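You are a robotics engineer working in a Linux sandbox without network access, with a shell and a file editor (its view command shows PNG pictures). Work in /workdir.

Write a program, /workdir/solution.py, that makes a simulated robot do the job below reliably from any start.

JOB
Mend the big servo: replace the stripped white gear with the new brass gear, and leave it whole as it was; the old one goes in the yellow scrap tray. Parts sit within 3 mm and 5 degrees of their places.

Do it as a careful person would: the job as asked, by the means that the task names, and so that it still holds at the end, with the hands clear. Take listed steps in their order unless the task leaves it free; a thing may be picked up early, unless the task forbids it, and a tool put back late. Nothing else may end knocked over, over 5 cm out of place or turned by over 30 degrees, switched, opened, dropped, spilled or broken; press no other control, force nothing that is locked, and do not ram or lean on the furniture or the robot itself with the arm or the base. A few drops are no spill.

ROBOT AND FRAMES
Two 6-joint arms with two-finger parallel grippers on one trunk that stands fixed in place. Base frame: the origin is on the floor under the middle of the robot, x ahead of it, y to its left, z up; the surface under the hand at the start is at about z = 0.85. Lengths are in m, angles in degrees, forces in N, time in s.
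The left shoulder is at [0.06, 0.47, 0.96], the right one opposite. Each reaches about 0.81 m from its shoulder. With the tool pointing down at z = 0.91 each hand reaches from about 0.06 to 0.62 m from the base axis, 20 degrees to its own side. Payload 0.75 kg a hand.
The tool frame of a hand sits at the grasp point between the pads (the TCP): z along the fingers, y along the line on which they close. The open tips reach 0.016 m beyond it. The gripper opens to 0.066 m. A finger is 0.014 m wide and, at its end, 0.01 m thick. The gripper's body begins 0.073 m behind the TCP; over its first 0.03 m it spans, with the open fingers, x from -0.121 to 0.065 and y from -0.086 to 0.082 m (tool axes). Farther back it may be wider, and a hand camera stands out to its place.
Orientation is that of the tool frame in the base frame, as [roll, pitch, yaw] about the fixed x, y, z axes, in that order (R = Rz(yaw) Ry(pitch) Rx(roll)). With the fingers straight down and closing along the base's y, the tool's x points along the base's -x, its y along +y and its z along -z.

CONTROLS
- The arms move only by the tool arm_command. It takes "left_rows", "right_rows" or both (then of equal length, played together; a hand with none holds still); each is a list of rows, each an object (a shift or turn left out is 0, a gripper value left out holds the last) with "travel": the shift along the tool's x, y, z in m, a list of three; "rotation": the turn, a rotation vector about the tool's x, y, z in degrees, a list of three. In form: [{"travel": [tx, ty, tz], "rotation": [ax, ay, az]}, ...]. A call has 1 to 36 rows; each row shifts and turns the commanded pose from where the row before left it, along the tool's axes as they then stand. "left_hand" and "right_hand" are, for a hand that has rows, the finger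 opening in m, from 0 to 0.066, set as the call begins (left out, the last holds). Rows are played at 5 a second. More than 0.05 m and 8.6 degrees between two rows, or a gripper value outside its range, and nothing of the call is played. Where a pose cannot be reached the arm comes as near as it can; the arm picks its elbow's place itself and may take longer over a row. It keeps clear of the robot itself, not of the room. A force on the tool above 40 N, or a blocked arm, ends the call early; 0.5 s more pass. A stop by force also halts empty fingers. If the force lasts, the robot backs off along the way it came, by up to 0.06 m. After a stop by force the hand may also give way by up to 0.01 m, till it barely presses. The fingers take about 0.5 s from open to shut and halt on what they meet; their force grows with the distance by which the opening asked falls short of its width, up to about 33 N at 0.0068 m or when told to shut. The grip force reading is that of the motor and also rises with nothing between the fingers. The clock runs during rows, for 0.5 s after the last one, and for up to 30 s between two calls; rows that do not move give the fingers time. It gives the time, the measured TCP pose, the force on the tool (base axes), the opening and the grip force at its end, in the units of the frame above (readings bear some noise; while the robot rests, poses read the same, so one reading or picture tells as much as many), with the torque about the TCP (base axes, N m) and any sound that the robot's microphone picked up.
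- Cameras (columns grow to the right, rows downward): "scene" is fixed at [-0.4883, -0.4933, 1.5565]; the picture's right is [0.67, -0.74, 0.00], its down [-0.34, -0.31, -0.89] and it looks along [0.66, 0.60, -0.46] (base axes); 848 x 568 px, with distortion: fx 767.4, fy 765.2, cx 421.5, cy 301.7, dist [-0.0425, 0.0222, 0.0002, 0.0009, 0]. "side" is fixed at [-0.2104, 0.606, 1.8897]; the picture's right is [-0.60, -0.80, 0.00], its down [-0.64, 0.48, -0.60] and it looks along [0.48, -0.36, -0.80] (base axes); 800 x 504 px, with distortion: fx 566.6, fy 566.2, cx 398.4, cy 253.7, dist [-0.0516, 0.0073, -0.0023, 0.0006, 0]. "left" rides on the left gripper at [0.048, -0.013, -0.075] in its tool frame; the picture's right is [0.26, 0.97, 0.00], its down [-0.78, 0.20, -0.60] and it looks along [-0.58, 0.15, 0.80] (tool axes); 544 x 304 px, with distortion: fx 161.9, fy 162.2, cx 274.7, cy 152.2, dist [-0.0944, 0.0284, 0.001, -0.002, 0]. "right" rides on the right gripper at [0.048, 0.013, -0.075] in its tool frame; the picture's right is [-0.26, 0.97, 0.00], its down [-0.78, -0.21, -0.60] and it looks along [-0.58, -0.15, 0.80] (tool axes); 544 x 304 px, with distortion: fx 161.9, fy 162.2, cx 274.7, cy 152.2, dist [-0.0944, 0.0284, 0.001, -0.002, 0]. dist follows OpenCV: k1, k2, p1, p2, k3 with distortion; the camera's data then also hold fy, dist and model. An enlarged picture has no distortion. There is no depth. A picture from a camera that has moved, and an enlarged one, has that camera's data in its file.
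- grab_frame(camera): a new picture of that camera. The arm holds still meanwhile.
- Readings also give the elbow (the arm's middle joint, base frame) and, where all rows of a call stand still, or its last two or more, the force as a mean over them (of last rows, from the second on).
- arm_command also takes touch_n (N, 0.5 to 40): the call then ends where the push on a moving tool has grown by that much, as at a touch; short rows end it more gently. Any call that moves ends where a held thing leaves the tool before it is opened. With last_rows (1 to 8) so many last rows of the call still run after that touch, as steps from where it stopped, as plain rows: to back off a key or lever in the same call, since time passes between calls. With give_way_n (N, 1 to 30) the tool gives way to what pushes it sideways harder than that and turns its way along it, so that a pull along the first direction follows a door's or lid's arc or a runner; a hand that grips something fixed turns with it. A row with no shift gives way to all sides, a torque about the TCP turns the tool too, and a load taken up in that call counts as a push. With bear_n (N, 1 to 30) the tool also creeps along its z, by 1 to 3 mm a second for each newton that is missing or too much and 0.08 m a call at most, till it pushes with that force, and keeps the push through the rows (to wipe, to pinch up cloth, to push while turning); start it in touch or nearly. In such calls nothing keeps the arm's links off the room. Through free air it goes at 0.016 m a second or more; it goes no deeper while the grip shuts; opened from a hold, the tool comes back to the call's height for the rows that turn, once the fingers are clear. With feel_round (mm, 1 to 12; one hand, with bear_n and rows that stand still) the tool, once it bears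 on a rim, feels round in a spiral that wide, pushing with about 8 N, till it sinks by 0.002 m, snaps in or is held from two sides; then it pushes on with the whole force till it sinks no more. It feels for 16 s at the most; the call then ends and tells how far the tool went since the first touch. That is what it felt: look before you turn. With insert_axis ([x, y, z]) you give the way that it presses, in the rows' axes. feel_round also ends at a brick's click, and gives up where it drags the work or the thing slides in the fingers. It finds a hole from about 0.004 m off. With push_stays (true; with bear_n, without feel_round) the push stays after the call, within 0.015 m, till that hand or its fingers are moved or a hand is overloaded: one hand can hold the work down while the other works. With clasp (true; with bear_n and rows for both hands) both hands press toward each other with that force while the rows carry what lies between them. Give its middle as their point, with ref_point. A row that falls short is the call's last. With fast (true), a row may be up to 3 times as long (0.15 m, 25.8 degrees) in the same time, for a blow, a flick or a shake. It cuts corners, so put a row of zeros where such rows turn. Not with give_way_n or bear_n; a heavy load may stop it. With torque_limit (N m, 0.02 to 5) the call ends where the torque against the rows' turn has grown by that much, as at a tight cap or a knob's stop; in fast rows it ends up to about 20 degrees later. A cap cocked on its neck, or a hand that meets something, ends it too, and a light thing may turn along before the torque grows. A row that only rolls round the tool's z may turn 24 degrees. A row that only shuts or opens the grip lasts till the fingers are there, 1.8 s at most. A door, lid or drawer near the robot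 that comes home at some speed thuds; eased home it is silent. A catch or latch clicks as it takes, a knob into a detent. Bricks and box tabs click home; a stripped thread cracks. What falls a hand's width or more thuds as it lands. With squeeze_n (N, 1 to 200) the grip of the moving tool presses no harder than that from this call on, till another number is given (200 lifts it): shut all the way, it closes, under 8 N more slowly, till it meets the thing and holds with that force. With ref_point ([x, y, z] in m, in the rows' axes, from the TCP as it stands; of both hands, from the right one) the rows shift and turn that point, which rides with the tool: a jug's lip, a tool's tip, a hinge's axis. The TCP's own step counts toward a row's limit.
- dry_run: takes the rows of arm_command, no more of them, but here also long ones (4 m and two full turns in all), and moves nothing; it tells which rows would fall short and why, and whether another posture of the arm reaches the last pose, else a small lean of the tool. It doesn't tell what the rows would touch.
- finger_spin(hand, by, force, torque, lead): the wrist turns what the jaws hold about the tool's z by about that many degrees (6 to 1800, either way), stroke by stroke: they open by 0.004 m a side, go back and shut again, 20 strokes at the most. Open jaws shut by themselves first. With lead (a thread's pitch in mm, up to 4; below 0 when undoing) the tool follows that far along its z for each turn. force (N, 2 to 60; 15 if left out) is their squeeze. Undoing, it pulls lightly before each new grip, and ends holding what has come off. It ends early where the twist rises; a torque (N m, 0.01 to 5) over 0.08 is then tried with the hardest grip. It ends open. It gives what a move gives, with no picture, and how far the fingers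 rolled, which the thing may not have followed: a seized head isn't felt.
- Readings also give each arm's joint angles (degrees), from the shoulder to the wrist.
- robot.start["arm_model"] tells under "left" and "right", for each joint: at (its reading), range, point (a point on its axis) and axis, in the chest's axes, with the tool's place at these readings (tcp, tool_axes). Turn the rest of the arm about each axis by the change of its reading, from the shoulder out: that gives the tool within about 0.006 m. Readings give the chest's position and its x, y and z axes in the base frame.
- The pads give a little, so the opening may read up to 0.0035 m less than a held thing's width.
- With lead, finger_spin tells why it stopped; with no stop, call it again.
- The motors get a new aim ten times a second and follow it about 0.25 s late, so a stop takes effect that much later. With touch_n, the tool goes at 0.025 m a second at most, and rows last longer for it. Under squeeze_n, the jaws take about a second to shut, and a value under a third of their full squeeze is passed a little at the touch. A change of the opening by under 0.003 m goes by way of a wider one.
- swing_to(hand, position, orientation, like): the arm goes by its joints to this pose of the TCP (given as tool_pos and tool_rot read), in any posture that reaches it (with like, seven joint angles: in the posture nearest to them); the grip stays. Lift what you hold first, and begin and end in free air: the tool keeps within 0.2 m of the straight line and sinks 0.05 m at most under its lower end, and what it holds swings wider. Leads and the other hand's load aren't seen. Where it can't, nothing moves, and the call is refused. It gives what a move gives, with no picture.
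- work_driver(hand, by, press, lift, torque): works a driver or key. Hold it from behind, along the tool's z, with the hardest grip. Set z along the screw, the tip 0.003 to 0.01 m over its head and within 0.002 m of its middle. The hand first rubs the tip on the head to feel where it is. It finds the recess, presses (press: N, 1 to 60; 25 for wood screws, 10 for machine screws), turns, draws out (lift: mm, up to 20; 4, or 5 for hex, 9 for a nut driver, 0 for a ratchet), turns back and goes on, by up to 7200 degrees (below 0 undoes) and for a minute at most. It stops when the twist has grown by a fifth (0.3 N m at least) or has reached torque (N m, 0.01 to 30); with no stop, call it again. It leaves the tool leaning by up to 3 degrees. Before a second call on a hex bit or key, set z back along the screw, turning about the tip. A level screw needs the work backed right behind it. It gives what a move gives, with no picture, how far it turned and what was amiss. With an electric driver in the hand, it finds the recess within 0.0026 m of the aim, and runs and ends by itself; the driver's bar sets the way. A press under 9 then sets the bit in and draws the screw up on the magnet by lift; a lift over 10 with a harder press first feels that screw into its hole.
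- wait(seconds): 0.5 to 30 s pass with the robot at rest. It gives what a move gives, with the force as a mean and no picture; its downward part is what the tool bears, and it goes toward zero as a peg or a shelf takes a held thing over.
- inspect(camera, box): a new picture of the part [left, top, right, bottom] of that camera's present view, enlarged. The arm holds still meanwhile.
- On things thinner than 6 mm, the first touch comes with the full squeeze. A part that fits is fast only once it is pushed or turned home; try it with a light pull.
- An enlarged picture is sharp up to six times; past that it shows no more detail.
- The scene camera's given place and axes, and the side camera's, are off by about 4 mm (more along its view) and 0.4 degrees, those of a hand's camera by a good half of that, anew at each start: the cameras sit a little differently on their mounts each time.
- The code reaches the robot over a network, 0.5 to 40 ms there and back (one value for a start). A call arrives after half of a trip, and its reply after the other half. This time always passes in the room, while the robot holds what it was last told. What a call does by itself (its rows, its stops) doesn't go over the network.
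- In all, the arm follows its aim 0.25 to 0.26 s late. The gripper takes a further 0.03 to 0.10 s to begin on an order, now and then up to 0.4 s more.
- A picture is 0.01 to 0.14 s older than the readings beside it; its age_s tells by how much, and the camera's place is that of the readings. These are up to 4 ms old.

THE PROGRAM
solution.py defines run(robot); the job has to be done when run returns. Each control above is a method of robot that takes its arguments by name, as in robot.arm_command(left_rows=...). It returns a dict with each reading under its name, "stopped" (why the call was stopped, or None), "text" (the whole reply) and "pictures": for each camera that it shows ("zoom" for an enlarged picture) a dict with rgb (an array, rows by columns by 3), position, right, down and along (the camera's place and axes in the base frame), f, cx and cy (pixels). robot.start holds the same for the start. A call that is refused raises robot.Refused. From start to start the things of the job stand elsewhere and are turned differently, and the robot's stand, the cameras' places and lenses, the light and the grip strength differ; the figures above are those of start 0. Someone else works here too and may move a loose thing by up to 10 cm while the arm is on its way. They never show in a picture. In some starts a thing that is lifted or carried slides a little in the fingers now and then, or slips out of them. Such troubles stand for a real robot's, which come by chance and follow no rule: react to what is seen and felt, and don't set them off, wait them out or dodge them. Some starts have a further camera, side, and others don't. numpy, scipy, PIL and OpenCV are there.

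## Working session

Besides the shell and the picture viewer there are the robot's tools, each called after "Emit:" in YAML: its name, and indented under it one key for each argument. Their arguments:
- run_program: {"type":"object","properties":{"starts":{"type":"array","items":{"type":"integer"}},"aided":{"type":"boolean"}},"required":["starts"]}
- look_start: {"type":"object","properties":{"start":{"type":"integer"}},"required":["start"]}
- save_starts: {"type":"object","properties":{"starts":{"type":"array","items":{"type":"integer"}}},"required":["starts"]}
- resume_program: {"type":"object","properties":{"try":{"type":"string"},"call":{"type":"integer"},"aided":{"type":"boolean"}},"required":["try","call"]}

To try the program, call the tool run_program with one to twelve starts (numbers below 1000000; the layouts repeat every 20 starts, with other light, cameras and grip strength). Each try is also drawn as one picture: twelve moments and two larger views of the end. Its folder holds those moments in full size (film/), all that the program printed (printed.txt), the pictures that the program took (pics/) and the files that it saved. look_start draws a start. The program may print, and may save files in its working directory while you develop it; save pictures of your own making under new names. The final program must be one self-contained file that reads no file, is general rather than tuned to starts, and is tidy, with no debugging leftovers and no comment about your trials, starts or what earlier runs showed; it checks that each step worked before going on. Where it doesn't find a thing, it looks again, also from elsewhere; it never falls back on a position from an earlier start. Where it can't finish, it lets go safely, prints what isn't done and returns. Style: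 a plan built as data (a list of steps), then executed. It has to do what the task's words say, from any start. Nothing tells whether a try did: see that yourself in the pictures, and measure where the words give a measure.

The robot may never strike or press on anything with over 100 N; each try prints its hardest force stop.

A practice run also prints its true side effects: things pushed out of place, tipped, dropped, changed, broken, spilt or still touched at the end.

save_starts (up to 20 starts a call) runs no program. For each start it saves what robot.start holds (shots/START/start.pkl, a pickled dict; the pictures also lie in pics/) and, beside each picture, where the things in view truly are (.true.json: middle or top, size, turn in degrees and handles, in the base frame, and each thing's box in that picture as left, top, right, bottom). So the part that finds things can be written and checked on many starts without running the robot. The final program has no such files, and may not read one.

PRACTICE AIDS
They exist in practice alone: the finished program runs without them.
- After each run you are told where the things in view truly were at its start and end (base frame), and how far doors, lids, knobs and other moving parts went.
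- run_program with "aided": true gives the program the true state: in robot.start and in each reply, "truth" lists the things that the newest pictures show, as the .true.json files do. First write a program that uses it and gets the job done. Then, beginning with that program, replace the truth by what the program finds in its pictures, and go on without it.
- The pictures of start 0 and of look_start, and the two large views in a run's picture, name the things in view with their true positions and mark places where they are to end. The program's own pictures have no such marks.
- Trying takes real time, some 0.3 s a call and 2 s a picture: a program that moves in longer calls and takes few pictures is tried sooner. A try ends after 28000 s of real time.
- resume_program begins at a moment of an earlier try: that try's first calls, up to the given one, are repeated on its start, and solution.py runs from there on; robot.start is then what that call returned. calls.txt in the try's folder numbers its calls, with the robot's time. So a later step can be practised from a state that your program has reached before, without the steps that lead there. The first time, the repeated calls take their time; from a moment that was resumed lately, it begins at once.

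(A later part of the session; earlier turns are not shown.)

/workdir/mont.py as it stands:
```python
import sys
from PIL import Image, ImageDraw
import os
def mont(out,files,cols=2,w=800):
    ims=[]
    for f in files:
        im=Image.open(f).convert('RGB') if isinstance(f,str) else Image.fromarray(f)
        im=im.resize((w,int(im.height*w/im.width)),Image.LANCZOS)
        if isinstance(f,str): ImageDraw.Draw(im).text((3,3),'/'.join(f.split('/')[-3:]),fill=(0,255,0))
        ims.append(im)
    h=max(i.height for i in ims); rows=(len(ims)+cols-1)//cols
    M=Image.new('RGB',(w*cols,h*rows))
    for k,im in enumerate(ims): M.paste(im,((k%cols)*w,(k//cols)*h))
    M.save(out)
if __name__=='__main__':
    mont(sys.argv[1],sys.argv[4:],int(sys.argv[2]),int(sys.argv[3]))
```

```bash
cd /workdir && cat src/h_job.py
```

```text
# ---------------------------------------------------------------- the job

OVER_SERVO = 48 * MM
OVER_BENCH = 35 * MM
SPARE = 16 * MM


def easiest(options, costs, limit=np.inf):
    best = int(np.argmin(costs))
    if costs[best] > limit:
        raise Trouble('there is no room for the hand')
    return options[best]


class Job:
    def __init__(self, robot):
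        self.robot, self.hand = robot, Hand(robot)
        self.servo = self.bench = None
        self.parts = self.horn, self.cover, self.white, self.brass = servo_parts()
        self.tray = Thing('tray', TRAY, 'yellow', 180, 10)
        self.things = {thing.name: thing for thing in (*self.parts, self.tray)}
        self.horn.where = self.cover.where = self.white.where = 'servo'

    # ---- what stands where

    @property
    def held(self):
        return next((part for part in self.parts if part.where == 'hand'), None)

    def servo_shapes(self, but=None):
        """The servo as it now stands. Gears only hide things here, as their teeth may point anywhere."""
        shapes, opened = list(MOUNT), self.cover.where != 'servo' or but is self.cover
        shapes += WORKS if opened else []
        shapes += OUTPUT_SHAFT if self.horn.where != 'servo' or but is self.horn else []
        for part in self.parts:
            if part.where == 'servo' and part is not but:
                if part in (self.horn, self.cover):
                    shapes += [shape.moved(part.seat) for shape in part.shapes if shape.solid]
                elif opened:
                    shapes += [Shape(shape.name, shape.placed(part.seat)) for shape in part.shapes if shape.solid]
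        return shapes

    def standing_shapes(self, but=None):
        return standing(self.servo_shapes(but), self.servo) + [
            pair for thing in self.things.values() if thing.where == 'bench' and thing.pose is not None and thing is not but
            for pair in standing(thing.shapes, thing.pose)]

    def hand_shapes(self):
        part = self.held
        return self.hand.shapes() + (standing(part.shapes, self.hand.pose @ part.in_hand) if part else [])

    def offset(self, part):
        """Where the held part stands against its seat."""
        return inverse(self.servo @ part.seat) @ self.hand.pose @ part.in_hand

    # ---- looking

    def see_servo(self, within=3 * MM, turn_sd=1.0):
        """Looks at the servo and corrects the hand's pose by it; False if it was not made out."""
        hand, shapes = self.hand, self.servo_shapes()
        end = np.sign(apply(inverse(self.servo), hand.eye[:3, 3])[1] + 10 * MM)
        corners = apply(self.servo, np.concatenate([box(36, 0, 56 * end, -44), box(19, -30 * end, 0, 0, 30)]))
        view = hand.look(np.concatenate([corners + within, corners - within]), 3)
        for wider in (1, 3):
            found = locate(view, shapes, self.servo, self.hand_shapes(), within * wider, np.full(3, turn_sd * wider), 0.8)
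            if found.good(0.65, 60):
                hand.correct(found.T, self.servo)
                return True
        return False

    def need_servo(self, *tolerances):
        if not self.see_servo(*tolerances):
            raise Trouble('the servo was not made out')

    def see(self, thing, T, within=3 * MM, turn_sd=(3, 3, 5)):
        """The thing's pose if it stands about at T, else None."""
        corners = apply(T, thing.corners)
        view = self.hand.look(np.concatenate([corners + within, corners - within]))
        others = (self.hand.shapes() if thing is self.held else self.hand_shapes()) + self.standing_shapes(thing)
        found = thing.locate(view, T, others, within, turn_sd)
        return found.T if found.good(thing.support) else None

    def see_held(self, part):
        """Checks that the part is still in the fingers, and notes how it sits there."""
        if abs(self.hand.arm.opening - part.width) > 8 * MM:
            raise Trouble(f'the {part.name} is not in the fingers')
        for within, turn_sd in ((3 * MM, (3, 3, 5)), (8 * MM, (14, 14, 8))):
            T = self.see(part, self.hand.pose @ part.in_hand, within, turn_sd)
            if T is not None:
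                part.in_hand = inverse(self.hand.pose) @ T
                return
        raise Trouble(f'the {part.name} was not made out in the fingers')

    def spot_servo(self, camera, level):
        """The servo's pose from one camera, found by its red horn and blue case; None if it is not seen."""
        def guesses(view, horn):
            poses = [pose(horn, turn('z', yaw)) @ pose(-millimetres(*SHAFT, 40)) for yaw in range(0, 360, 10)]
            masks = [view.mask([apply(T, box(19, -38, 38, 24, -40))]) for T in poses]
            blue = np.array([view.tone('blue')[mask].mean() if mask.any() else -255 for mask in masks])
            peaks = np.flatnonzero((blue >= np.roll(blue, 1)) & (blue >= np.roll(blue, -1)))
            return [(blue[k], poses[k]) for k in sorted(peaks, key=lambda k: -blue[k])[:2]]

        wide = camera.look()
        horns = [horn for horn in wide.patches(colour_mask(wide.rgb, 'red'), level - BENCH + 40 * MM, 14 * MM, 45 * MM)
                 if horn[0] > 0.1 and length(horn - self.hand.arm.shoulder) < 0.7]
        for horn in sorted(horns, key=lambda horn: -guesses(wide, horn)[0][0])[:4]:
            near = camera.look(horn + lattice((-60, 60), (-60, 60), (0, -85)))
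            for _, T in guesses(near, horn):
                found = locate(near, self.servo_shapes(), T, self.hand.shapes(), 8 * MM, np.array([2, 2, 6]) if camera is self.hand else np.array([0.4, 0.4, 6]), 0.7)
                if found.good(0.65, 60):
                    return pose(found.T[:3, 3], turn('z', yaw_of(found.T)))
        return None

    def recognise(self, thing):
        """Looks from where the hand is for patches of the thing's colour, and fits its model to them."""
        bench, wide = self.bench, self.hand.look()
        others = self.hand_shapes() + self.standing_shapes(thing)
        mask = colour_mask(wide.rgb, thing.colour) & ~wide.mask(pieces_of(others), 1)
        last = (self.servo if thing.pose is None else thing.pose)[:3, 3]
        points = [point for point in wide.patches(mask, bench.level + thing.middle[2], 0.35 * thing.size, 2.5 * thing.size)
                  if length(point - last) < bench.SPAN and bench.at(bench.room, point) > -15 * MM]
        for point in sorted(points, key=lambda point: length(point - last))[:3]:
            view = self.hand.look(point + lattice((-1, 1), (-1, 1), (-0.5, 0.5)) * thing.size / MM * 0.8)
            fits = []
            for rotations in thing.rests():
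                fits += [locate(view, thing.shapes, thing.resting(R, point, bench.level), others,
                                0.3 * thing.size, np.array([3, 3, 12]), 0.0) for R in rotations]
                best = thing.locate(view, max(fits, key=Fit.score).T, others, 3 * MM, np.array([2, 2, 5]))
                if best.good(0.85):
                    break
            if best.good(thing.support):
                thing.pose = best.T
                return True
        return False

    def find(self, thing):
        """Finds a thing on the bench: from here, from over its last place, and then from all round."""
        if self.recognise(thing):
            return
        last = (self.servo if thing.pose is None else thing.pose)[:3, 3]
        for point in [last, *(last + 0.1 * toward(way) for way in (0, 90, 180, 270)),
                      *(self.servo[:3, 3] + 0.13 * toward(way) for way in range(0, 360, 60))]:
            self.look_over(point)
            if self.recognise(thing):
                return
        raise Trouble(f'the {thing.name} was not found')

    # ---- choosing the hand's poses

    def cost(self, grips, opening, known, margin=8 * MM):
        grips = np.array(grips)
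        return self.hand.stretch(grips) + self.bench.crowding(grips, hand_skin(opening), known, margin)

    def cost_on_servo(self, part, grips):
        """What these grips, given in the part's frame, would cost at its seat and on the way down to it."""
        seated = self.servo @ part.seat @ np.array(grips)
        above = np.array([shifted(G, UP * (OVER_SERVO - part.seat[2, 3])) for G in seated])
        return self.cost(seated, part.width + SPARE, standing(MOUNT, self.servo), 3 * MM) + self.hand.stretch(above)

    def choose_grip(self, part):
        """A grip, in the part's frame, that suits both where it lies and its seat."""
        options = list(product(range(-180, 180, 180 if part is self.cover else 12), (0, -10, 10, -20, 20, 30, 40)))
        grips = np.array([part.grip(*option) for option in options])
        spins = np.array([0 if part is self.cover else part.period * round(heading / part.period) for heading, _ in options])
        hovers = np.array([shifted(G, UP * OVER_BENCH) for G in part.pose @ grips])
        costs = self.cost(part.pose @ grips, part.width + SPARE, self.standing_shapes(part)) + self.hand.stretch(hovers)
        costs += [abs(lean) / 2 + abs(heading - spin) / 4 for (heading, lean), spin in zip(options, spins)]
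        costs += abs(self.hand.arm.roll(hovers) - self.hand.arm.roll(self.hand.pose)) / 60 + 30 * (part is self.horn) * (spins != 0)
        if part is not self.white:
            costs += np.minimum(self.cost_on_servo(part, [part.grip(h - spin, lean) for (h, lean), spin in zip(options, spins)]), 100)
        (heading, lean), spin = easiest(list(zip(options, spins)), costs, 600)
        part.pose = part.pose @ pose(rotation=turn('z', spin))
        return part.grip(heading - spin, lean)

    def choose_spot(self, part):
        """A bare place beside the servo where the held part can stand and be gripped again."""
        bench, known, yaw = self.bench, self.standing_shapes(), yaw_of(self.hand.pose @ part.in_hand)
        options = list(product(range(-85, 100, 10), range(-130, 60, 10), range(-90, 91, 30)))
        spots = np.array([pose(apply(self.servo, millimetres(x, y, 0)) + UP * BENCH, turn('z', yaw + spin)) for x, y, spin in options])
        rim = np.concatenate([disc(0, y, 22, 10, corners=8) for y in ((-22, 0, 22) if part is self.cover else (0,))])
        bare = bench.at(bench.bare, np.einsum('gij,pj->gpi', spots[:, :3, :3], rim) + spots[:, None, :3, 3]).min(1)
        options, spots, bare = np.array(options)[bare > 0], spots[bare > 0], bare[bare > 0]
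        if not len(spots):
            raise Trouble('there is no bare place on the bench')
        grips = spots @ inverse(part.in_hand)
        costs = (self.cost(grips, part.width + SPARE, known) + bench.crowding(spots, rim, known, 10 * MM)
                 + self.hand.stretch(np.array([shifted(G, UP * (OVER_SERVO - BENCH)) for G in grips]))
                 + (np.maximum(20 * MM - bare, 0) / (4 * MM)) ** 2 + abs(options[:, 2]) / 10 + np.hypot(*options.T[:2]) / 20)
        costs += np.maximum(bench.front + 0.08 - spots[:, 0, 3], 0) ** 2 / (10 * MM) ** 2
        for thing in self.things.values():
            if thing.where == 'bench' and thing.pose is not None:
                costs += np.maximum(0.1 - np.linalg.norm(spots[:, :3, 3] - thing.pose[:3, 3], axis=1), 0) ** 2 / (6 * MM) ** 2
        return easiest(spots, costs, 600)

    def choose_drop(self, part):
        """A pose of the hand in which the held part is just over the tray's floor."""
        tray, inward = self.tray.pose, self.hand.arm.bearing(self.tray.pose) + 180
        points = apply(part.in_hand, part.corners[::7])
        options = list(product((0, -10, 10), (0, -15, 15), (3, 9, 15), (0, -25, 25), range(20, 70, 10)))
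        grips = []
        for x, y, height, heading, lean in options:
            R = grip_rotation(inward + heading, lean)
            middle = apply(tray, millimetres(x, y, 0)) - R @ points.mean(0)
            grips.append(pose([*middle[:2], tray[2, 3] + TRAY_FLOOR + height * MM - (points @ R[2]).min()], R))
        grips, known = np.array(grips), self.standing_shapes(self.tray) + standing(TRAY_WALLS, tray)
        costs = self.cost(grips, part.width + 10 * MM, known) + self.bench.crowding(grips, points, known, 8 * MM)
        costs += self.hand.stretch(np.array([shifted(G, UP * 0.045) for G in grips]))
        costs += [np.hypot(x, y) / 4 + height + abs(heading) / 10 + lean / 4 for x, y, height, heading, lean in options]
        return easiest(grips, costs, 600)

    # ---- moving

    def travel(self, goal, opening=None):
        """Takes the hand to a pose in free air by the least crowded of some ways."""
        hand, part = self.hand, self.held
        points = hand_skin(hand.arm.opening if opening is None else max(opening, hand.arm.opening))
        if part:
            points = np.concatenate([points, apply(part.in_hand, part.corners[::max(len(part.corners) // 30, 1)])])

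        def raised(G):
            return shifted(G, UP * max(self.servo[2, 3] + OVER_SERVO - apply(G, points)[:, 2].min(), 0))

        routes, costs, known = [], [], self.standing_shapes()
        for start, end in product((hand.pose, raised(hand.pose)), (goal, raised(goal))):
            for middle in ([], [pose(start[:3, 3], end[:3, :3])], [pose(end[:3, 3], start[:3, :3])]):
                stops = [hand.pose, start, *middle, end, goal]
                route = np.array([G for A, B in zip(stops, stops[1:]) for G in hand.arm.course(A, B)])
                routes.append(route)
                costs.append((hand.stretch(route) + self.bench.crowding(route, points, known, 14 * MM) + 1).sum())
        hand.follow(easiest(routes, costs), **({} if opening is None else {'left_hand': min(opening, WIDE_OPEN)}))

    def rise(self, by, step=0.02):
        self.hand.move(shifted(self.hand.pose, UP * by), step)

    def look_over(self, point):
        """Takes the hand's camera to where it sees the bench round that point over the fingertips."""
        hand, options = self.hand, list(product(range(105, 256, 15), (10, 20, 30, 40), (0.31, 0.27)))
        eye = apply(inverse(hand.pose), hand.eye[:3, 3])
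        grips = [pose([*point[:2], self.bench.level] - R @ (eye + distance * turn('y', -18)[:, 2]), R)
                 for heading, lean, distance in options for R in [grip_rotation(heading, lean)]]
        costs = self.cost(grips, WIDE_OPEN, self.standing_shapes(), 40 * MM)
        costs += [abs(heading - 180) / 15 + lean / 5 + (0.31 - distance) / 0.01 for heading, lean, distance in options]
        self.travel(easiest(grips, costs), None if self.held else WIDE_OPEN)
        self.see_servo(10 * MM, 2.0)

    # ---- handling a part

    def take(self, part):
        """Grips a part where it sits or lies, and lifts it clear."""
        hand, seated = self.hand, part.where == 'servo'
        if seated:
            part.pose = self.servo @ part.seat
        elif part.pose is None:
            self.find(part)
        grip = part.grip() if seated else self.choose_grip(part)
        self.travel(shifted(part.pose @ grip, UP * 0.045), part.width + SPARE)
        for height, within, closely in ((15 * MM, 10 * MM, 1.5 * MM), (0, 4 * MM, 0.7 * MM), (0, 2 * MM, 1.0 * MM)):
            if seated:
                self.need_servo(within, 2.0 if height else 1.0)
            else:
                T = self.see(part, part.pose, within, (2.5, 2.5, 6))
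                if T is None:
                    self.rise(max(part.pose[2, 3] + 0.05 - hand.pose[2, 3], 0))
                    self.find(part)
                    raise Trouble(f'the {part.name} was not where it had been seen')
                part.pose = T
            hand.reach(shifted(part.pose @ grip, UP * height), closely, 6)
        hand.open_to(0, 4)
        part.where, part.in_hand = 'hand', inverse(hand.pose) @ part.pose
        self.see_held(part)
        self.lift(part, seated)

    def lift(self, part, seated):
        """Draws the held part straight up, off its seat in small steps."""
        hand = self.hand
        G = hand.pose
        if seated:
            for height in np.arange(3 * MM, part.entry + 4 * MM, 3 * MM):
                hand.move(shifted(G, UP * height), learn=0.4)
            aside = self.servo[:3, 1] * part.aside
            hand.move(shifted(G, UP * (part.entry + 5 * MM) + aside))
            hand.move(shifted(G, UP * (OVER_SERVO - part.seat[2, 3]) + aside), step=0.01)
        else:
            hand.move(shifted(G, UP * OVER_BENCH), step=0.01)
        self.see_held(part)

    def let_go(self, part, where, spare=SPARE):
        part.where, part.pose = where, self.hand.pose @ part.in_hand
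        self.hand.open_to(part.width + spare)
        self.rise(15 * MM, 5 * MM)
        self.rise(25 * MM)

    def set_down(self, part):
        """Stands the held part on the bench."""
        spot = self.choose_spot(part)
        self.travel(shifted(spot, UP * OVER_BENCH) @ inverse(part.in_hand))
        self.see_servo(6 * MM, 2.0)
        self.see_held(part)
        G = spot @ inverse(part.in_hand)
        self.hand.reach(shifted(G, UP * 10 * MM), 1.5 * MM)
        self.hand.move(shifted(G, -UP * 3 * MM), step=4 * MM, learn=0)
        self.let_go(part, 'bench')
        T = self.see(part, part.pose, 6 * MM)
        if T is None:
            self.find(part)
        else:
            part.pose = T

    def scrap(self, part):
        """Lays the held part in the tray."""
        hand, tray = self.hand, self.tray
        if tray.pose is None:
            self.find(tray)
        self.travel(shifted(self.choose_drop(part), UP * 0.045))
        self.see_held(part)
        T = self.see(tray, tray.pose, 15 * MM, (2.5, 2.5, 5))
        if T is None:
            self.find(tray)
            raise Trouble('the tray was not where it had been seen')
        tray.pose = T
        G = self.choose_drop(part)
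        hand.reach(shifted(G, UP * 25 * MM), 3 * MM)
        hand.move(shifted(G, UP * 8 * MM), step=6 * MM)
        hand.move(G, step=4 * MM)
        self.let_go(part, 'tray', 10 * MM)
        if not self.lies_in_tray(part):
            part.where = 'bench'
            self.find(part)

    def lies_in_tray(self, part):
        tray, wide = self.tray.pose, self.hand.look()
        inside = wide.mask([apply(tray, box(37, -47, 47, 25))]) & ~wide.mask(pieces_of(self.hand.shapes()), 1)
        return bool(wide.patches(colour_mask(wide.rgb, part.colour) & inside, tray[2, 3] + 12 * MM, 10 * MM, 60 * MM))

    def put_on(self, part):
        """Lowers the held part onto its seat by sight, and presses it home."""
        hand = self.hand

        def above(height, aside=0):
            return self.servo @ shifted(part.seat, [0, aside, height]) @ inverse(part.in_hand)

        def look():
            self.need_servo()
            self.see_held(part)
            return self.offset(part)[:3, 3]

        top = OVER_SERVO - part.seat[2, 3]
        self.travel(above(top, part.aside))
        self.need_servo(8 * MM, 2.0)
        self.see_held(part)
        hand.reach(above(top - 6 * MM, part.aside), 1.5 * MM)
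        hand.move(above(part.entry + 8 * MM, part.aside), step=8 * MM)
        look()
        hand.reach(above(part.entry + 4 * MM, part.aside), 1.0 * MM)
        hand.reach(above(part.entry + 2.5 * MM), 0.4 * MM, 8)
        height, stuck = look()[2], 0
        hand.reach(above(part.entry + 2.5 * MM), 0.5 * MM, 8)
        hand.arm.heard.clear()
        while not any('snap' in sound for sound in hand.arm.heard):
            hand.move(above(height - (2 if height > part.entry - 4 * MM else 3.5) * MM), learn=0.5)
            before, height = height, look()[2]
            stuck = stuck + 1 if height > before - 0.4 * MM else 0
            if not part.snaps and stuck and height < 1.2 * MM:
                break
            if stuck >= (5 if part.snaps else 3):
                raise Trouble(f'the {part.name} did not go down onto its seat')
        self.let_go(part, 'servo')
        self.need_servo()
        T = self.see(part, self.servo @ part.seat)
        if T is None or apart(T, self.servo @ part.seat)[0] > 2 * MM:
            raise Trouble(f'the {part.name} does not sit right')

    def recover(self, part):
        """Gets the hand clear after a trouble, and notes where the part is."""
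        hand = self.hand
        if part.where == 'hand' and abs(hand.arm.opening - part.width) > 8 * MM:
            self.let_go(part, 'bench')
            self.find(part)
        elif part.where == 'hand' and length(self.offset(part)[:2, 3]) < 10 * MM:
            while self.offset(part)[2, 3] < part.entry + 3 * MM:
                self.rise(3 * MM)

    # ---- the steps of the plan

    def find_servo(self):
        hand, other = self.hand, Arm(self.robot, 'right')
        other.follow(other.course(other.tool, pose(other.shoulder + [0.24, 0, 0.2], other.tool[:3, :3])))
        self.rise(max(1.14 - hand.pose[2, 3], 0))
        cameras = [Camera(self.robot, name) for name in ('side', 'scene') if name in self.robot.start['pictures']]
        for x, y in [hand.pose[:2, 3], (0.2, 0.25), (0.2, 0.1), (0.3, 0.1), (0.2, -0.05)]:
            hand.move(pose([x, y, 1.14], hand.pose[:3, :3]))
            for camera in cameras + [hand]:
                self.servo = self.spot_servo(camera, 0.85)
                if self.servo is not None:
                    self.bench = Bench(self.servo)
                    return
        raise Trouble('the servo was not found')

    def survey(self):
        """Maps the bench and finds the tray and the new gear."""
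        hand = self.hand
        for k, (x, y) in enumerate([(0, 110), (0, -30), (70, 0)]):
            self.look_over(self.servo[:3, 3] + millimetres(x, y, 0))
            if k == 0:
                hand.calibrate()
                self.need_servo(10 * MM, 2.0)
            self.bench.note(hand.look(), hand.shapes() + standing(self.servo_shapes(), self.servo))
            for thing in (self.tray, self.brass):
                if thing.pose is None and k:
                    self.recognise(thing)
        for thing in (self.tray, self.brass):
            if thing.pose is None:
                self.find(thing)

    def shift(self, name, destination):
        """Takes a part to the bench, the tray or its seat on the servo."""
        part = self.things[name]
        deliver = {'bench': self.set_down, 'tray': self.scrap, 'servo': self.put_on}[destination]
        for _ in range(8):
            try:
                if part.where != 'hand':
                    self.take(part)
                deliver(part)
            except Trouble as trouble:
                print(f'{trouble}; trying again')
                self.recover(part)
            if part.where == destination:
                return
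        raise Trouble(f'the {name} could not be brought to the {destination}')

    def withdraw(self):
        self.look_over(self.servo[:3, 3] + millimetres(0, -60, 0))


PLAN = [
    ('find the servo', Job.find_servo, ()),
    ('look over the bench', Job.survey, ()),
    ('take the horn off', Job.shift, ('horn', 'bench')),
    ('take the cover off', Job.shift, ('cover', 'bench')),
    ('put the white gear in the scrap tray', Job.shift, ('white gear', 'tray')),
    ('fit the brass gear', Job.shift, ('brass gear', 'servo')),
    ('put the cover back', Job.shift, ('cover', 'servo')),
    ('put the horn back', Job.shift, ('horn', 'servo')),
    ('take the hand away', Job.withdraw, ()),
]


def run(robot):
    job = Job(robot)
    for number, (text, step, arguments) in enumerate(PLAN):
        try:
            step(job, *arguments)
        except (Trouble, robot.Refused) as trouble:
            print(f'Stopped: {trouble}. Not done: {"; ".join(text for text, _, _ in PLAN[number:])}.')
            return
    print('The servo is mended.')
```

```bash
cd /workdir && cat devtools.py vis.py build.sh tr.sh sec.sh
```

```text
import pickle as _pickle, functools as _ft, traceback as _tb
np.set_printoptions(precision=1,suppress=True,linewidth=200,sign=' ',floatmode='fixed')
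_n=[0]; _log=open("log.txt","a"); _J=[None]; _depth=[0]
def desc(T): return f"{T[:3,3]*1000} {np.degrees(to_rotvec(T[:3,:3]))}"
def say(*a): print(' '*_depth[0],*a,file=_log,flush=True)
def rel(T): return inverse(_J[0].servo)@T if _J[0].servo is not None else T
def hdesc(G):
    G=rel(G); h=np.degrees(np.arctan2(G[0,1],-G[1,1])); return f"{G[:3,3]*1000} h{h:.0f} l{np.degrees(np.arctan2(G[2,0],-G[2,2])):.0f}"
_locate=locate; _views=[None,0]
def locate(view,shapes,T,others,within,turn_sd=(5,5,5),enough=0.9):
    found=_locate(view,shapes,T,others,within,np.array(turn_sd),enough); _n[0]+=1
    pack=lambda s:(s.name,s.pieces,s.tone,s.weight); tag=shapes[0].name if shapes[0].name!='wheel' else shapes[0].tone
    if tag=='block': tag='servo'
    rgb=None if _views[0] is view else cv2.imencode('.png',view.rgb.astype(np.uint8))[1]; _views[0]=view
    with open('fits.pkl','ab') as f:
        _pickle.dump(dict(n=_n[0],tag=tag,png=rgb,f=view.f,centre=view.centre,place=view.place,shapes=[pack(s) for s in shapes],prior=T,others=[(pack(s),U) for s,U in others],T=found.T,support=found.support,count=found.count,shares=found.shares,within=within,turn_sd=turn_sd),f)
    say(f'#{_n[0]} {tag} {found.support:.2f} n{found.count} e{found.error:.2f} d',desc(inverse(T)@found.T),'' if tag=='servo' else 'at '+desc(rel(found.T)))
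    return found
_easiest=easiest
def easiest(options,costs,limit=np.inf):
    say(f'easiest {np.min(costs):.0f} #{np.argmin(costs)}/{len(costs)}'); return _easiest(options,costs,limit)
def _wrap(name):
    f=getattr(Job,name)
    @_ft.wraps(f)
    def g(self,*a,**k):
        _J[0]=self; arm=self.hand.arm
        say(f'> {name}',*[getattr(x,'name',hdesc(x) if getattr(x,'shape',0)==(4,4) else x) for x in a],f"t={arm.reply['t']:.0f}"); _depth[0]+=1
        try: r=f(self,*a,**k)
        except Trouble as e: say('TROUBLE',e); raise
        finally: _depth[0]-=1
        if getattr(r,'shape',0)==(4,4): say('=',hdesc(r) if name=='choose_drop' else desc(r if name=='choose_grip' else rel(r)))
        return r
    setattr(Job,name,g)
for _m in 'spot_servo recognise find choose_grip choose_spot choose_drop travel look_over take lift let_go set_down scrap put_on recover find_servo survey shift withdraw'.split():
    if hasattr(Job,_m): _wrap(_m)
PLAN=[(t,getattr(Job,s.__name__),a) for t,s,a in PLAN]
_held=Job.see_held
def _sh(self,part):
    try: _held(self,part)
    finally: say('@held',part.name,f'w{self.hand.arm.opening*1000:.1f}','grip',desc(inverse(part.grip())@inverse(part.in_hand)),'off',desc(self.offset(part)),'F',self.hand.arm.reply['left_wrist_force'])
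Job.see_held=_sh
_note=Arm.note
def _nt(self,reply):
    for line in reply['text'].split('\n'):
        if line.startswith('heard'): say('HEARD',line)
    if reply.get('stopped'): say('STOPPED',reply['stopped'])
    return _note(self,reply)
Arm.note=_nt
_seen={}
def _truth(reply):
    for t in reply.get('truth') or []:
        if 'centre' not in t: continue
        c=np.array(t['centre']); key=(c,t.get('tilt',0))
        if t['name']=='black gear cover' and 'origin' not in _seen: _seen['origin']=c-[0,0,.012]
        held=_J[0] and _J[0].held and _J[0].held.name in t['name']
        old=_seen.get(t['name'])
        if not held and 'origin' in _seen and (old is None or length(old[0]-c)>.0015 or abs(old[1]-key[1])>4):
            _seen[t['name']]=key; say('TRUE',t['name'],(c-_seen['origin'])*1000,'yaw',t.get('yaw'),'tilt',t.get('tilt'))
class _Robot:
    def __init__(s,r): s.r=r; _truth(r.start)
    def __getattr__(s,k): return getattr(s.r,k)
    def inspect(s,**k):
        reply=s.r.inspect(**k); _truth(reply); return reply
_run=run
def run(robot):
    try: _run(_Robot(robot))
    except Exception: say(_tb.format_exc()); print(_tb.format_exc()[-600:])
    if _J[0] is not None and _J[0].bench is not None: _pickle.dump(dict(bench=_J[0].bench.__dict__,servo=_J[0].servo),open('bench.pkl','wb'))
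import pickle,glob,json,sys,os
for f in sorted(glob.glob('/workdir/src/*.py')): exec(open(f).read())
from mont import mont
np.set_printoptions(precision=2,suppress=True,linewidth=200,sign=' ',floatmode='fixed')
def desc(T): return f"{T[:3,3]*1000} {np.degrees(to_rotvec(T[:3,:3]))}"
def truth(n):
    T={}
    for f in glob.glob(f'/workdir/shots/{n%20}/pics/*.true.json'): T.update({t['name']:t for t in json.load(open(f))['things']})
    return T
def fits(run):
    out=[]
    with open(sorted(glob.glob(f'/workdir/runs/{run}*/fits.pkl'))[-1],'rb') as f:
        while True:
            try: d=pickle.load(f)
            except EOFError: return {d['n']:d for d in out}
            if 'png' in d: d['rgb']=out[-1]['rgb'] if d['png'] is None else cv2.imdecode(d['png'],1)
            d['view']=View(dict(rgb=d['rgb'],f=d['f'],cx=d['centre'][0],cy=d['centre'][1]),d['place']); out.append(d)
def unpack(d):
    known={s.name:s.seen_where for s in MOUNT+WORKS+fingers(.05)}
    return [Shape(*s,known.get(s[0])) for s in d['shapes']],[(Shape(*s),U) for s,U in d['others']]
def draw(view,shapes,T,others=(),k=2,im=None,label=''):
    if im is None: im=cv2.resize(view.rgb.astype(np.uint8),None,fx=k,fy=k,interpolation=cv2.INTER_CUBIC)
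    P=lambda p:tuple(np.round(((p+.5)*k-.5)*16).astype(int))
    for s in shapes:
        if s.tone: continue
        h=cv2.convexHull(np.clip(view.project(np.concatenate(s.placed(T))),-3000,3000).astype(np.float32))[:,0]
        if s.name!='case':
            for a,b in zip(h,np.roll(h,-1,0)): cv2.line(im,P(a),P(b),(255,0,255),1,cv2.LINE_AA,4)
    for o in outlines([view],shapes,T,others):
        o.search(2)
        for p,f,t in zip(o.pixels,o.found,o.trust):
            cv2.circle(im,P(p),20,(0,255,0) if t>.2 and length(p-f)<1.2 else (255,255,0),-1,cv2.LINE_AA,4)
    cv2.putText(im,label,(8,30),0,1,(0,255,255),2)
    return im
def show(run,ns,cols=3,w=600):
    F=fits(run); ims=[]
    for n in ns:
        d=F[n]; sh,ot=unpack(d); ims.append(draw(d['view'],sh,d['T'],ot,label=f"{n} {d['tag']} {d['support']:.2f}"))
    mont('/workdir/v/a.png',ims,cols,w)
def bundle(items,build,P,free,iters=(5,3,2,2),verbose=True):
    """items: dict(view,T,key,block); build(P,key)->shapes. joint fit of poses and dims"""
    for reach in iters:
        A=np.zeros((len(free),len(free)));b=np.zeros(len(free));tot=[];cache={}
        for it in items:
            if it['key'] not in cache: cache[it['key']]=build(P,it['key']),[build({**P,k:P[k]+.02},it['key']) for k in free]
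            sh,alts=cache[it['key']]; bl=it.get('block',())
            it['fit']=F=fit([it['view']],sh,it['T'],bl,reaches=(reach,),turn_sd=it.get('turn_sd',(5,5,5)),shift_sd=it.get('shift_sd',.01),prior=it.get('prior')); it['T']=T=F.T; v=it['view']
            Js=[];gs=[];ws=[]
            for o in outlines([v],sh,T,bl):
                o.search(reach); i=[s is o.shape for s in sh].index(True)
                V=np.concatenate(o.shape.pieces); px=v.project(apply(T,o.points))
                cols=[];segs=[];off=0
                for pc in o.shape.pieces:
                    h=cv2.convexHull(v.project(apply(T,pc)).astype(np.float32),returnPoints=False)[:,0]+off; off+=len(pc)
                    segs.append(np.stack([h,np.roll(h,-1)],1))
                segs=np.concatenate(segs); a=V[segs[:,0]];d=V[segs[:,1]]-a
                t=np.clip(np.einsum('psk,sk->ps',o.points[:,None]-a,d)/((d*d).sum(1)+1e-18),0,1)
                j=np.argmin(np.linalg.norm(o.points[:,None]-a-t[...,None]*d,axis=-1),1); t=t[np.arange(len(j)),j][:,None]
                for al in alts:
                    D=np.concatenate(al[i].pieces)-V; dp=D[segs[j,0]]*(1-t)+D[segs[j,1]]*t
                    cols.append(((v.project(apply(T,o.points+dp))-px)*o.normals).sum(1)/.02)
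                for e in np.eye(6)*1e-5:
                    T2=pose(T[:3,3]+e[:3],from_rotvec(e[3:])@T[:3,:3]); cols.append(((v.project(apply(T2,o.points))-px)*o.normals).sum(1)/1e-5)
                g=((o.found-px)*o.normals).sum(1); Js.append(np.array(cols).T); gs.append(g); ws.append(o.trust*o.shape.weight/(1+(g/(reach*.4))**2)**2)
            if not Js: continue
            J=np.concatenate(Js);g=np.concatenate(gs);w=np.concatenate(ws); n=len(free)
            H=J.T@(J*w[:,None]); r=J.T@(w*g); K=np.r_[[1/it.get('shift_sd',.03)**2]*3,1/np.radians(it.get('turn_sd',(5,5,5)))**2]; Hpp=H[n:,n:]+np.diag(K)
            if it.get('prior') is not None: U=it['prior']; r[n:]-=K*np.r_[T[:3,3]-U[:3,3],to_rotvec(T[:3,:3]@U[:3,:3].T)]
            A+=H[:n,:n]-H[:n,n:]@np.linalg.solve(Hpp,H[n:,:n]); b+=r[:n]-H[:n,n:]@np.linalg.solve(Hpp,r[n:]); tot.append((F.support,F.error))
        d=np.linalg.solve(A+np.eye(len(free))*.5,b)
        for k,x in zip(free,d): P[k]+=x
        if verbose: print(reach,np.mean(tot,0),{k:round(float(P[k]),2) for k in free})
    return P
#!/bin/sh
# usage: build.sh [extra dev files]
cd /workdir && cat src/*.py "$@" > solution.py
#!/bin/sh
# usage: tr.sh RUNDIR [before] [after] [nth]
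n=$(grep -n TROUBLE runs/$1/log.txt | awk -F: '{if($1>p+1)print $1; p=$1}' | sed -n "${4:-1}p"); b=${2:-10}; a=${3:-0}
s=$((n-b)); [ $s -lt 1 ] && s=1
echo "== $1"; sed -n "${s},$((n+a))p" runs/$1/log.txt | sed 's/^ *//; s/  */ /g; s/\[ /[/g' | cut -c1-150
#!/bin/sh
# usage: sec.sh RUNDIR PATTERN NLINES [nth] [exclude-regex]
n=$(grep -n "$2" runs/$1/log.txt | sed -n "${4:-1}p" | cut -d: -f1)
echo "== $1"; tail -n +$n runs/$1/log.txt | grep -Ev "${5:-^$}" | head -$3 | sed 's/^ *//; s/  */ /g; s/\[ /[/g; s/@held//' | cut -c1-140
```

```bash
cd /workdir && ls runs | tail -30 && ls runs/023* | head -40; cat shots/2/pics/000_scene.true.json | head -c 3000
```

```text
012_start4
012_start7
012_start9
013_start9
014_start9
015_start4
015_start7
015_start9
016_start13
017_start1
018_start1
019_start1
020_start1
021_start14
021_start16
021_start6
021_start9
022_start1
023_start0
023_start10
023_start13
023_start14
023_start15
023_start2
023_start3
023_start4
023_start5
023_start6
023_start7
023_start9
runs/023_start0:
bench.pkl
calls.txt
film
film.png
fits.pkl
log.txt
pics
printed.txt
solution.py

runs/023_start10:
bench.pkl
calls.txt
film
film.png
fits.pkl
log.txt
pics
printed.txt
solution.py

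runs/023_start13:
bench.pkl
calls.txt
film
film.png
fits.pkl
log.txt
pics
printed.txt
solution.py

runs/023_start14:
bench.pkl
calls.txt
film
film.png
fits.pkl
log.txt
{"time_s": 0.0, "things": [{"name": "new brass gear", "centre": [0.296, 0.191, 0.86], "size": [0.027, 0.026, 0.016], "yaw": 31.0, "tilt": 51, "foot_top_z": [0.842, 0.878], "box": [407, 370, 428, 391]}, {"name": "black gear cover", "centre": [0.355, 0.08, 0.912], "size": [0.076, 0.038, 0.024], "yaw": -90.0, "tilt": 0, "foot_top_z": [0.9, 0.924], "box": [483, 339, 552, 398]}, {"name": "red servo horn", "centre": [0.355, 0.061, 0.934], "size": [0.032, 0.032, 0.016], "yaw": -90.0, "tilt": 0, "foot_top_z": [0.926, 0.942], "box": [518, 350, 545, 374]}, {"name": "scrap tray", "top": [0.352, -0.035, 0.854], "size": [0.094, 0.074], "yaw": 97.0}, {"name": "yellow scrap tray", "centre": [0.352, -0.035, 0.862], "size": [0.1, 0.08, 0.025], "yaw": 97.0, "tilt": 0, "foot_top_z": [0.85, 0.875], "box": [540, 399, 640, 485]}, {"name": "big servo leaflet", "centre": [0.379, 0.462, 0.983], "size": [0.42, 0.193, 0.265], "yaw": -89.0, "tilt": 0, "foot_top_z": [0.85, 1.115], "box": [182, 56, 463, 367]}, {"name": "aa battery", "centre": [0.42, -0.34, 0.857], "size": [0.05, 0.014, 0.015], "yaw": -77.0, "tilt": 0, "foot_top_z": [0.85, 0.864], "box": [848, 537, 868, 549]}, {"name": "wire cutters handle", "centre": [0.602, 0.084, 0.856], "moves": "turns", "axis": [0.0, 0.0, 1.0], "pivot": [0.645, 0.048, 0.85], "now": -0.0, "shut_open": [0.0, 22.0]}, {"name": "wire cutters", "centre": [0.603, 0.052, 0.855], "size": [0.119, 0.039, 0.011], "yaw": -21.0, "tilt": 0, "foot_top_z": [0.85, 0.861]}, {"name": "camera tripod", "centre": [0.755, 0.062, 1.115], "size": [0.341, 0.389, 0.531], "yaw": -39.0, "tilt": 0, "foot_top_z": [0.85, 1.381], "box":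 [528, -5, 768, 356]}]}
```

View /workdir/start0/pics/000_side.png

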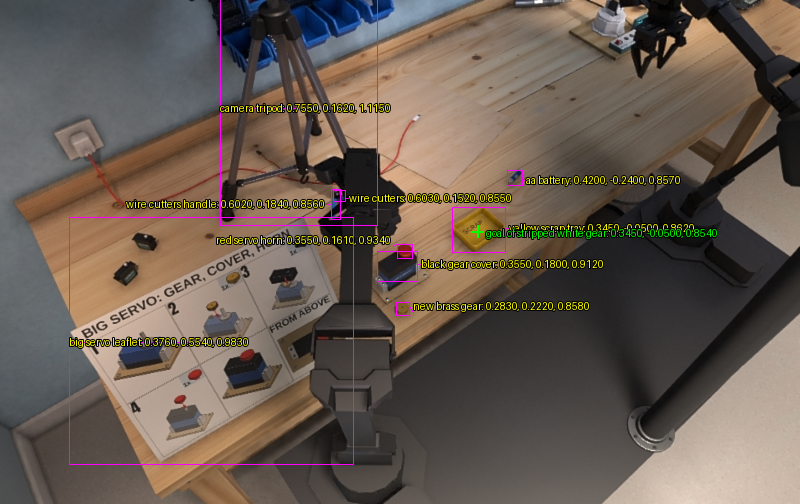

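```bash
cd /workdir && ls runs/023_start2/pics | head -50 | tr '\n' ' '; ls runs/023_start2/pics | wc -l; cat runs/023_start2/printed.txt; ls shots/2/pics; cat mont.py; python3 - <<'E'
import json,glob
for n in range(20):
    T={}
    for f in glob.glob(f'/workdir/shots/{n}/pics/*.true.json'): T.update({t['name']:t for t in json.load(open(f))['things']})
    c=T['black gear cover']['centre']; b=T.get('new brass gear'); t=T['yellow scrap tray']
    print(n,c[:2],T['black gear cover']['yaw'],'brass',b and [round((b['centre'][i]-c[i])*1000) for i in range(2)],b and b['tilt'],'tray',[round((t['centre'][i]-c[i])*1000) for i in range(2)],t['yaw'],len(glob.glob(f'/workdir/shots/{n}/pics/*.png')))
E
```

```text
000_left.json 000_left.png 000_right.json 000_right.png 000_scene.json 000_scene.png 000_side.json 000_side.png 005_zoom.json 005_zoom.png 006_zoom.json 006_zoom.png 007_zoom.json 007_zoom.png 010_zoom.json 010_zoom.png 011_zoom.json 011_zoom.png 013_zoom.json 013_zoom.png 014_zoom.json 014_zoom.png 016_zoom.json 016_zoom.png 017_zoom.json 017_zoom.png 018_zoom.json 018_zoom.png 019_zoom.json 019_zoom.png 020_zoom.json 020_zoom.png 022_zoom.json 022_zoom.png 025_zoom.json 025_zoom.png 026_zoom.json 026_zoom.png 029_zoom.json 029_zoom.png 031_zoom.json 031_zoom.png 034_zoom.json 034_zoom.png 037_zoom.json 037_zoom.png 045_zoom.json 045_zoom.png 049_zoom.json 049_zoom.png 462
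the tray was not where it had been seen; trying again
the brass gear was not where it had been seen; trying again
the left arm stopped: stopped in row 2 (left hand): the force on the tool passed its limit at 40 N (the readings are from after the stop); the commanded pose is now the measured one; trying again
the left arm stopped: stopped in row 2 (left hand): the force on the tool passed its limit at 42 N (the readings are from after the stop); the commanded pose is now the measured one; trying again
the left arm stopped: stopped in row 2 (left hand): the force on the tool passed its limit at 40 N (the readings are from after the stop); the commanded pose is now the measured one; trying again
the left arm stopped: stopped in row 2 (left hand): the force on the tool passed its limit at 40 N (the readings are from after the stop); the commanded pose is now the measured one; trying again
the servo was not made out; trying again
the servo was not made out; trying again
the cover did not go down onto its seat; trying again
the servo was not made out; trying again
the servo was not made out; trying again
the servo was not made out; trying again
the servo was not made out; trying again
the servo was not made out; trying again
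Stopped: the cover could not be brought to the servo. Not done: put the cover back; put the horn back; take the hand away.
000_left.json
000_left.png
000_left.true.json
000_right.json
000_right.png
000_right.true.json
000_scene.json
000_scene.png
000_scene.true.json
000_side.json
000_side.png
000_side.true.json
import sys
from PIL import Image, ImageDraw
import os
def mont(out,files,cols=2,w=800):
    ims=[]
    for f in files:
        im=Image.open(f).convert('RGB') if isinstance(f,str) else Image.fromarray(f)
        im=im.resize((w,int(im.height*w/im.width)),Image.LANCZOS)
        if isinstance(f,str): ImageDraw.Draw(im).text((3,3),'/'.join(f.split('/')[-3:]),fill=(0,255,0))
        ims.append(im)
    h=max(i.height for i in ims); rows=(len(ims)+cols-1)//cols
    M=Image.new('RGB',(w*cols,h*rows))
    for k,im in enumerate(ims): M.paste(im,((k%cols)*w,(k//cols)*h))
    M.save(out)
if __name__=='__main__':
    mont(sys.argv[1],sys.argv[4:],int(sys.argv[2]),int(sys.argv[3]))
0 [0.355, 0.18] -90.0 brass [-72, 42] 0 tray [-10, -230] -90.0 4
1 [0.305, 0.08] -90.0 brass [36, -102] 0 tray [-10, -230] -90.0 4
2 [0.355, 0.08] -90.0 brass [-59, 111] 51 tray [-3, -115] 97.0 4
3 [0.405, 0.08] -90.0 brass [-33, -137] 0 tray [-10, -230] -90.0 4Traceback (most recent call last):
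  File "<stdin>", line 5, in <module>
KeyError: 'yellow scrap tray'
```

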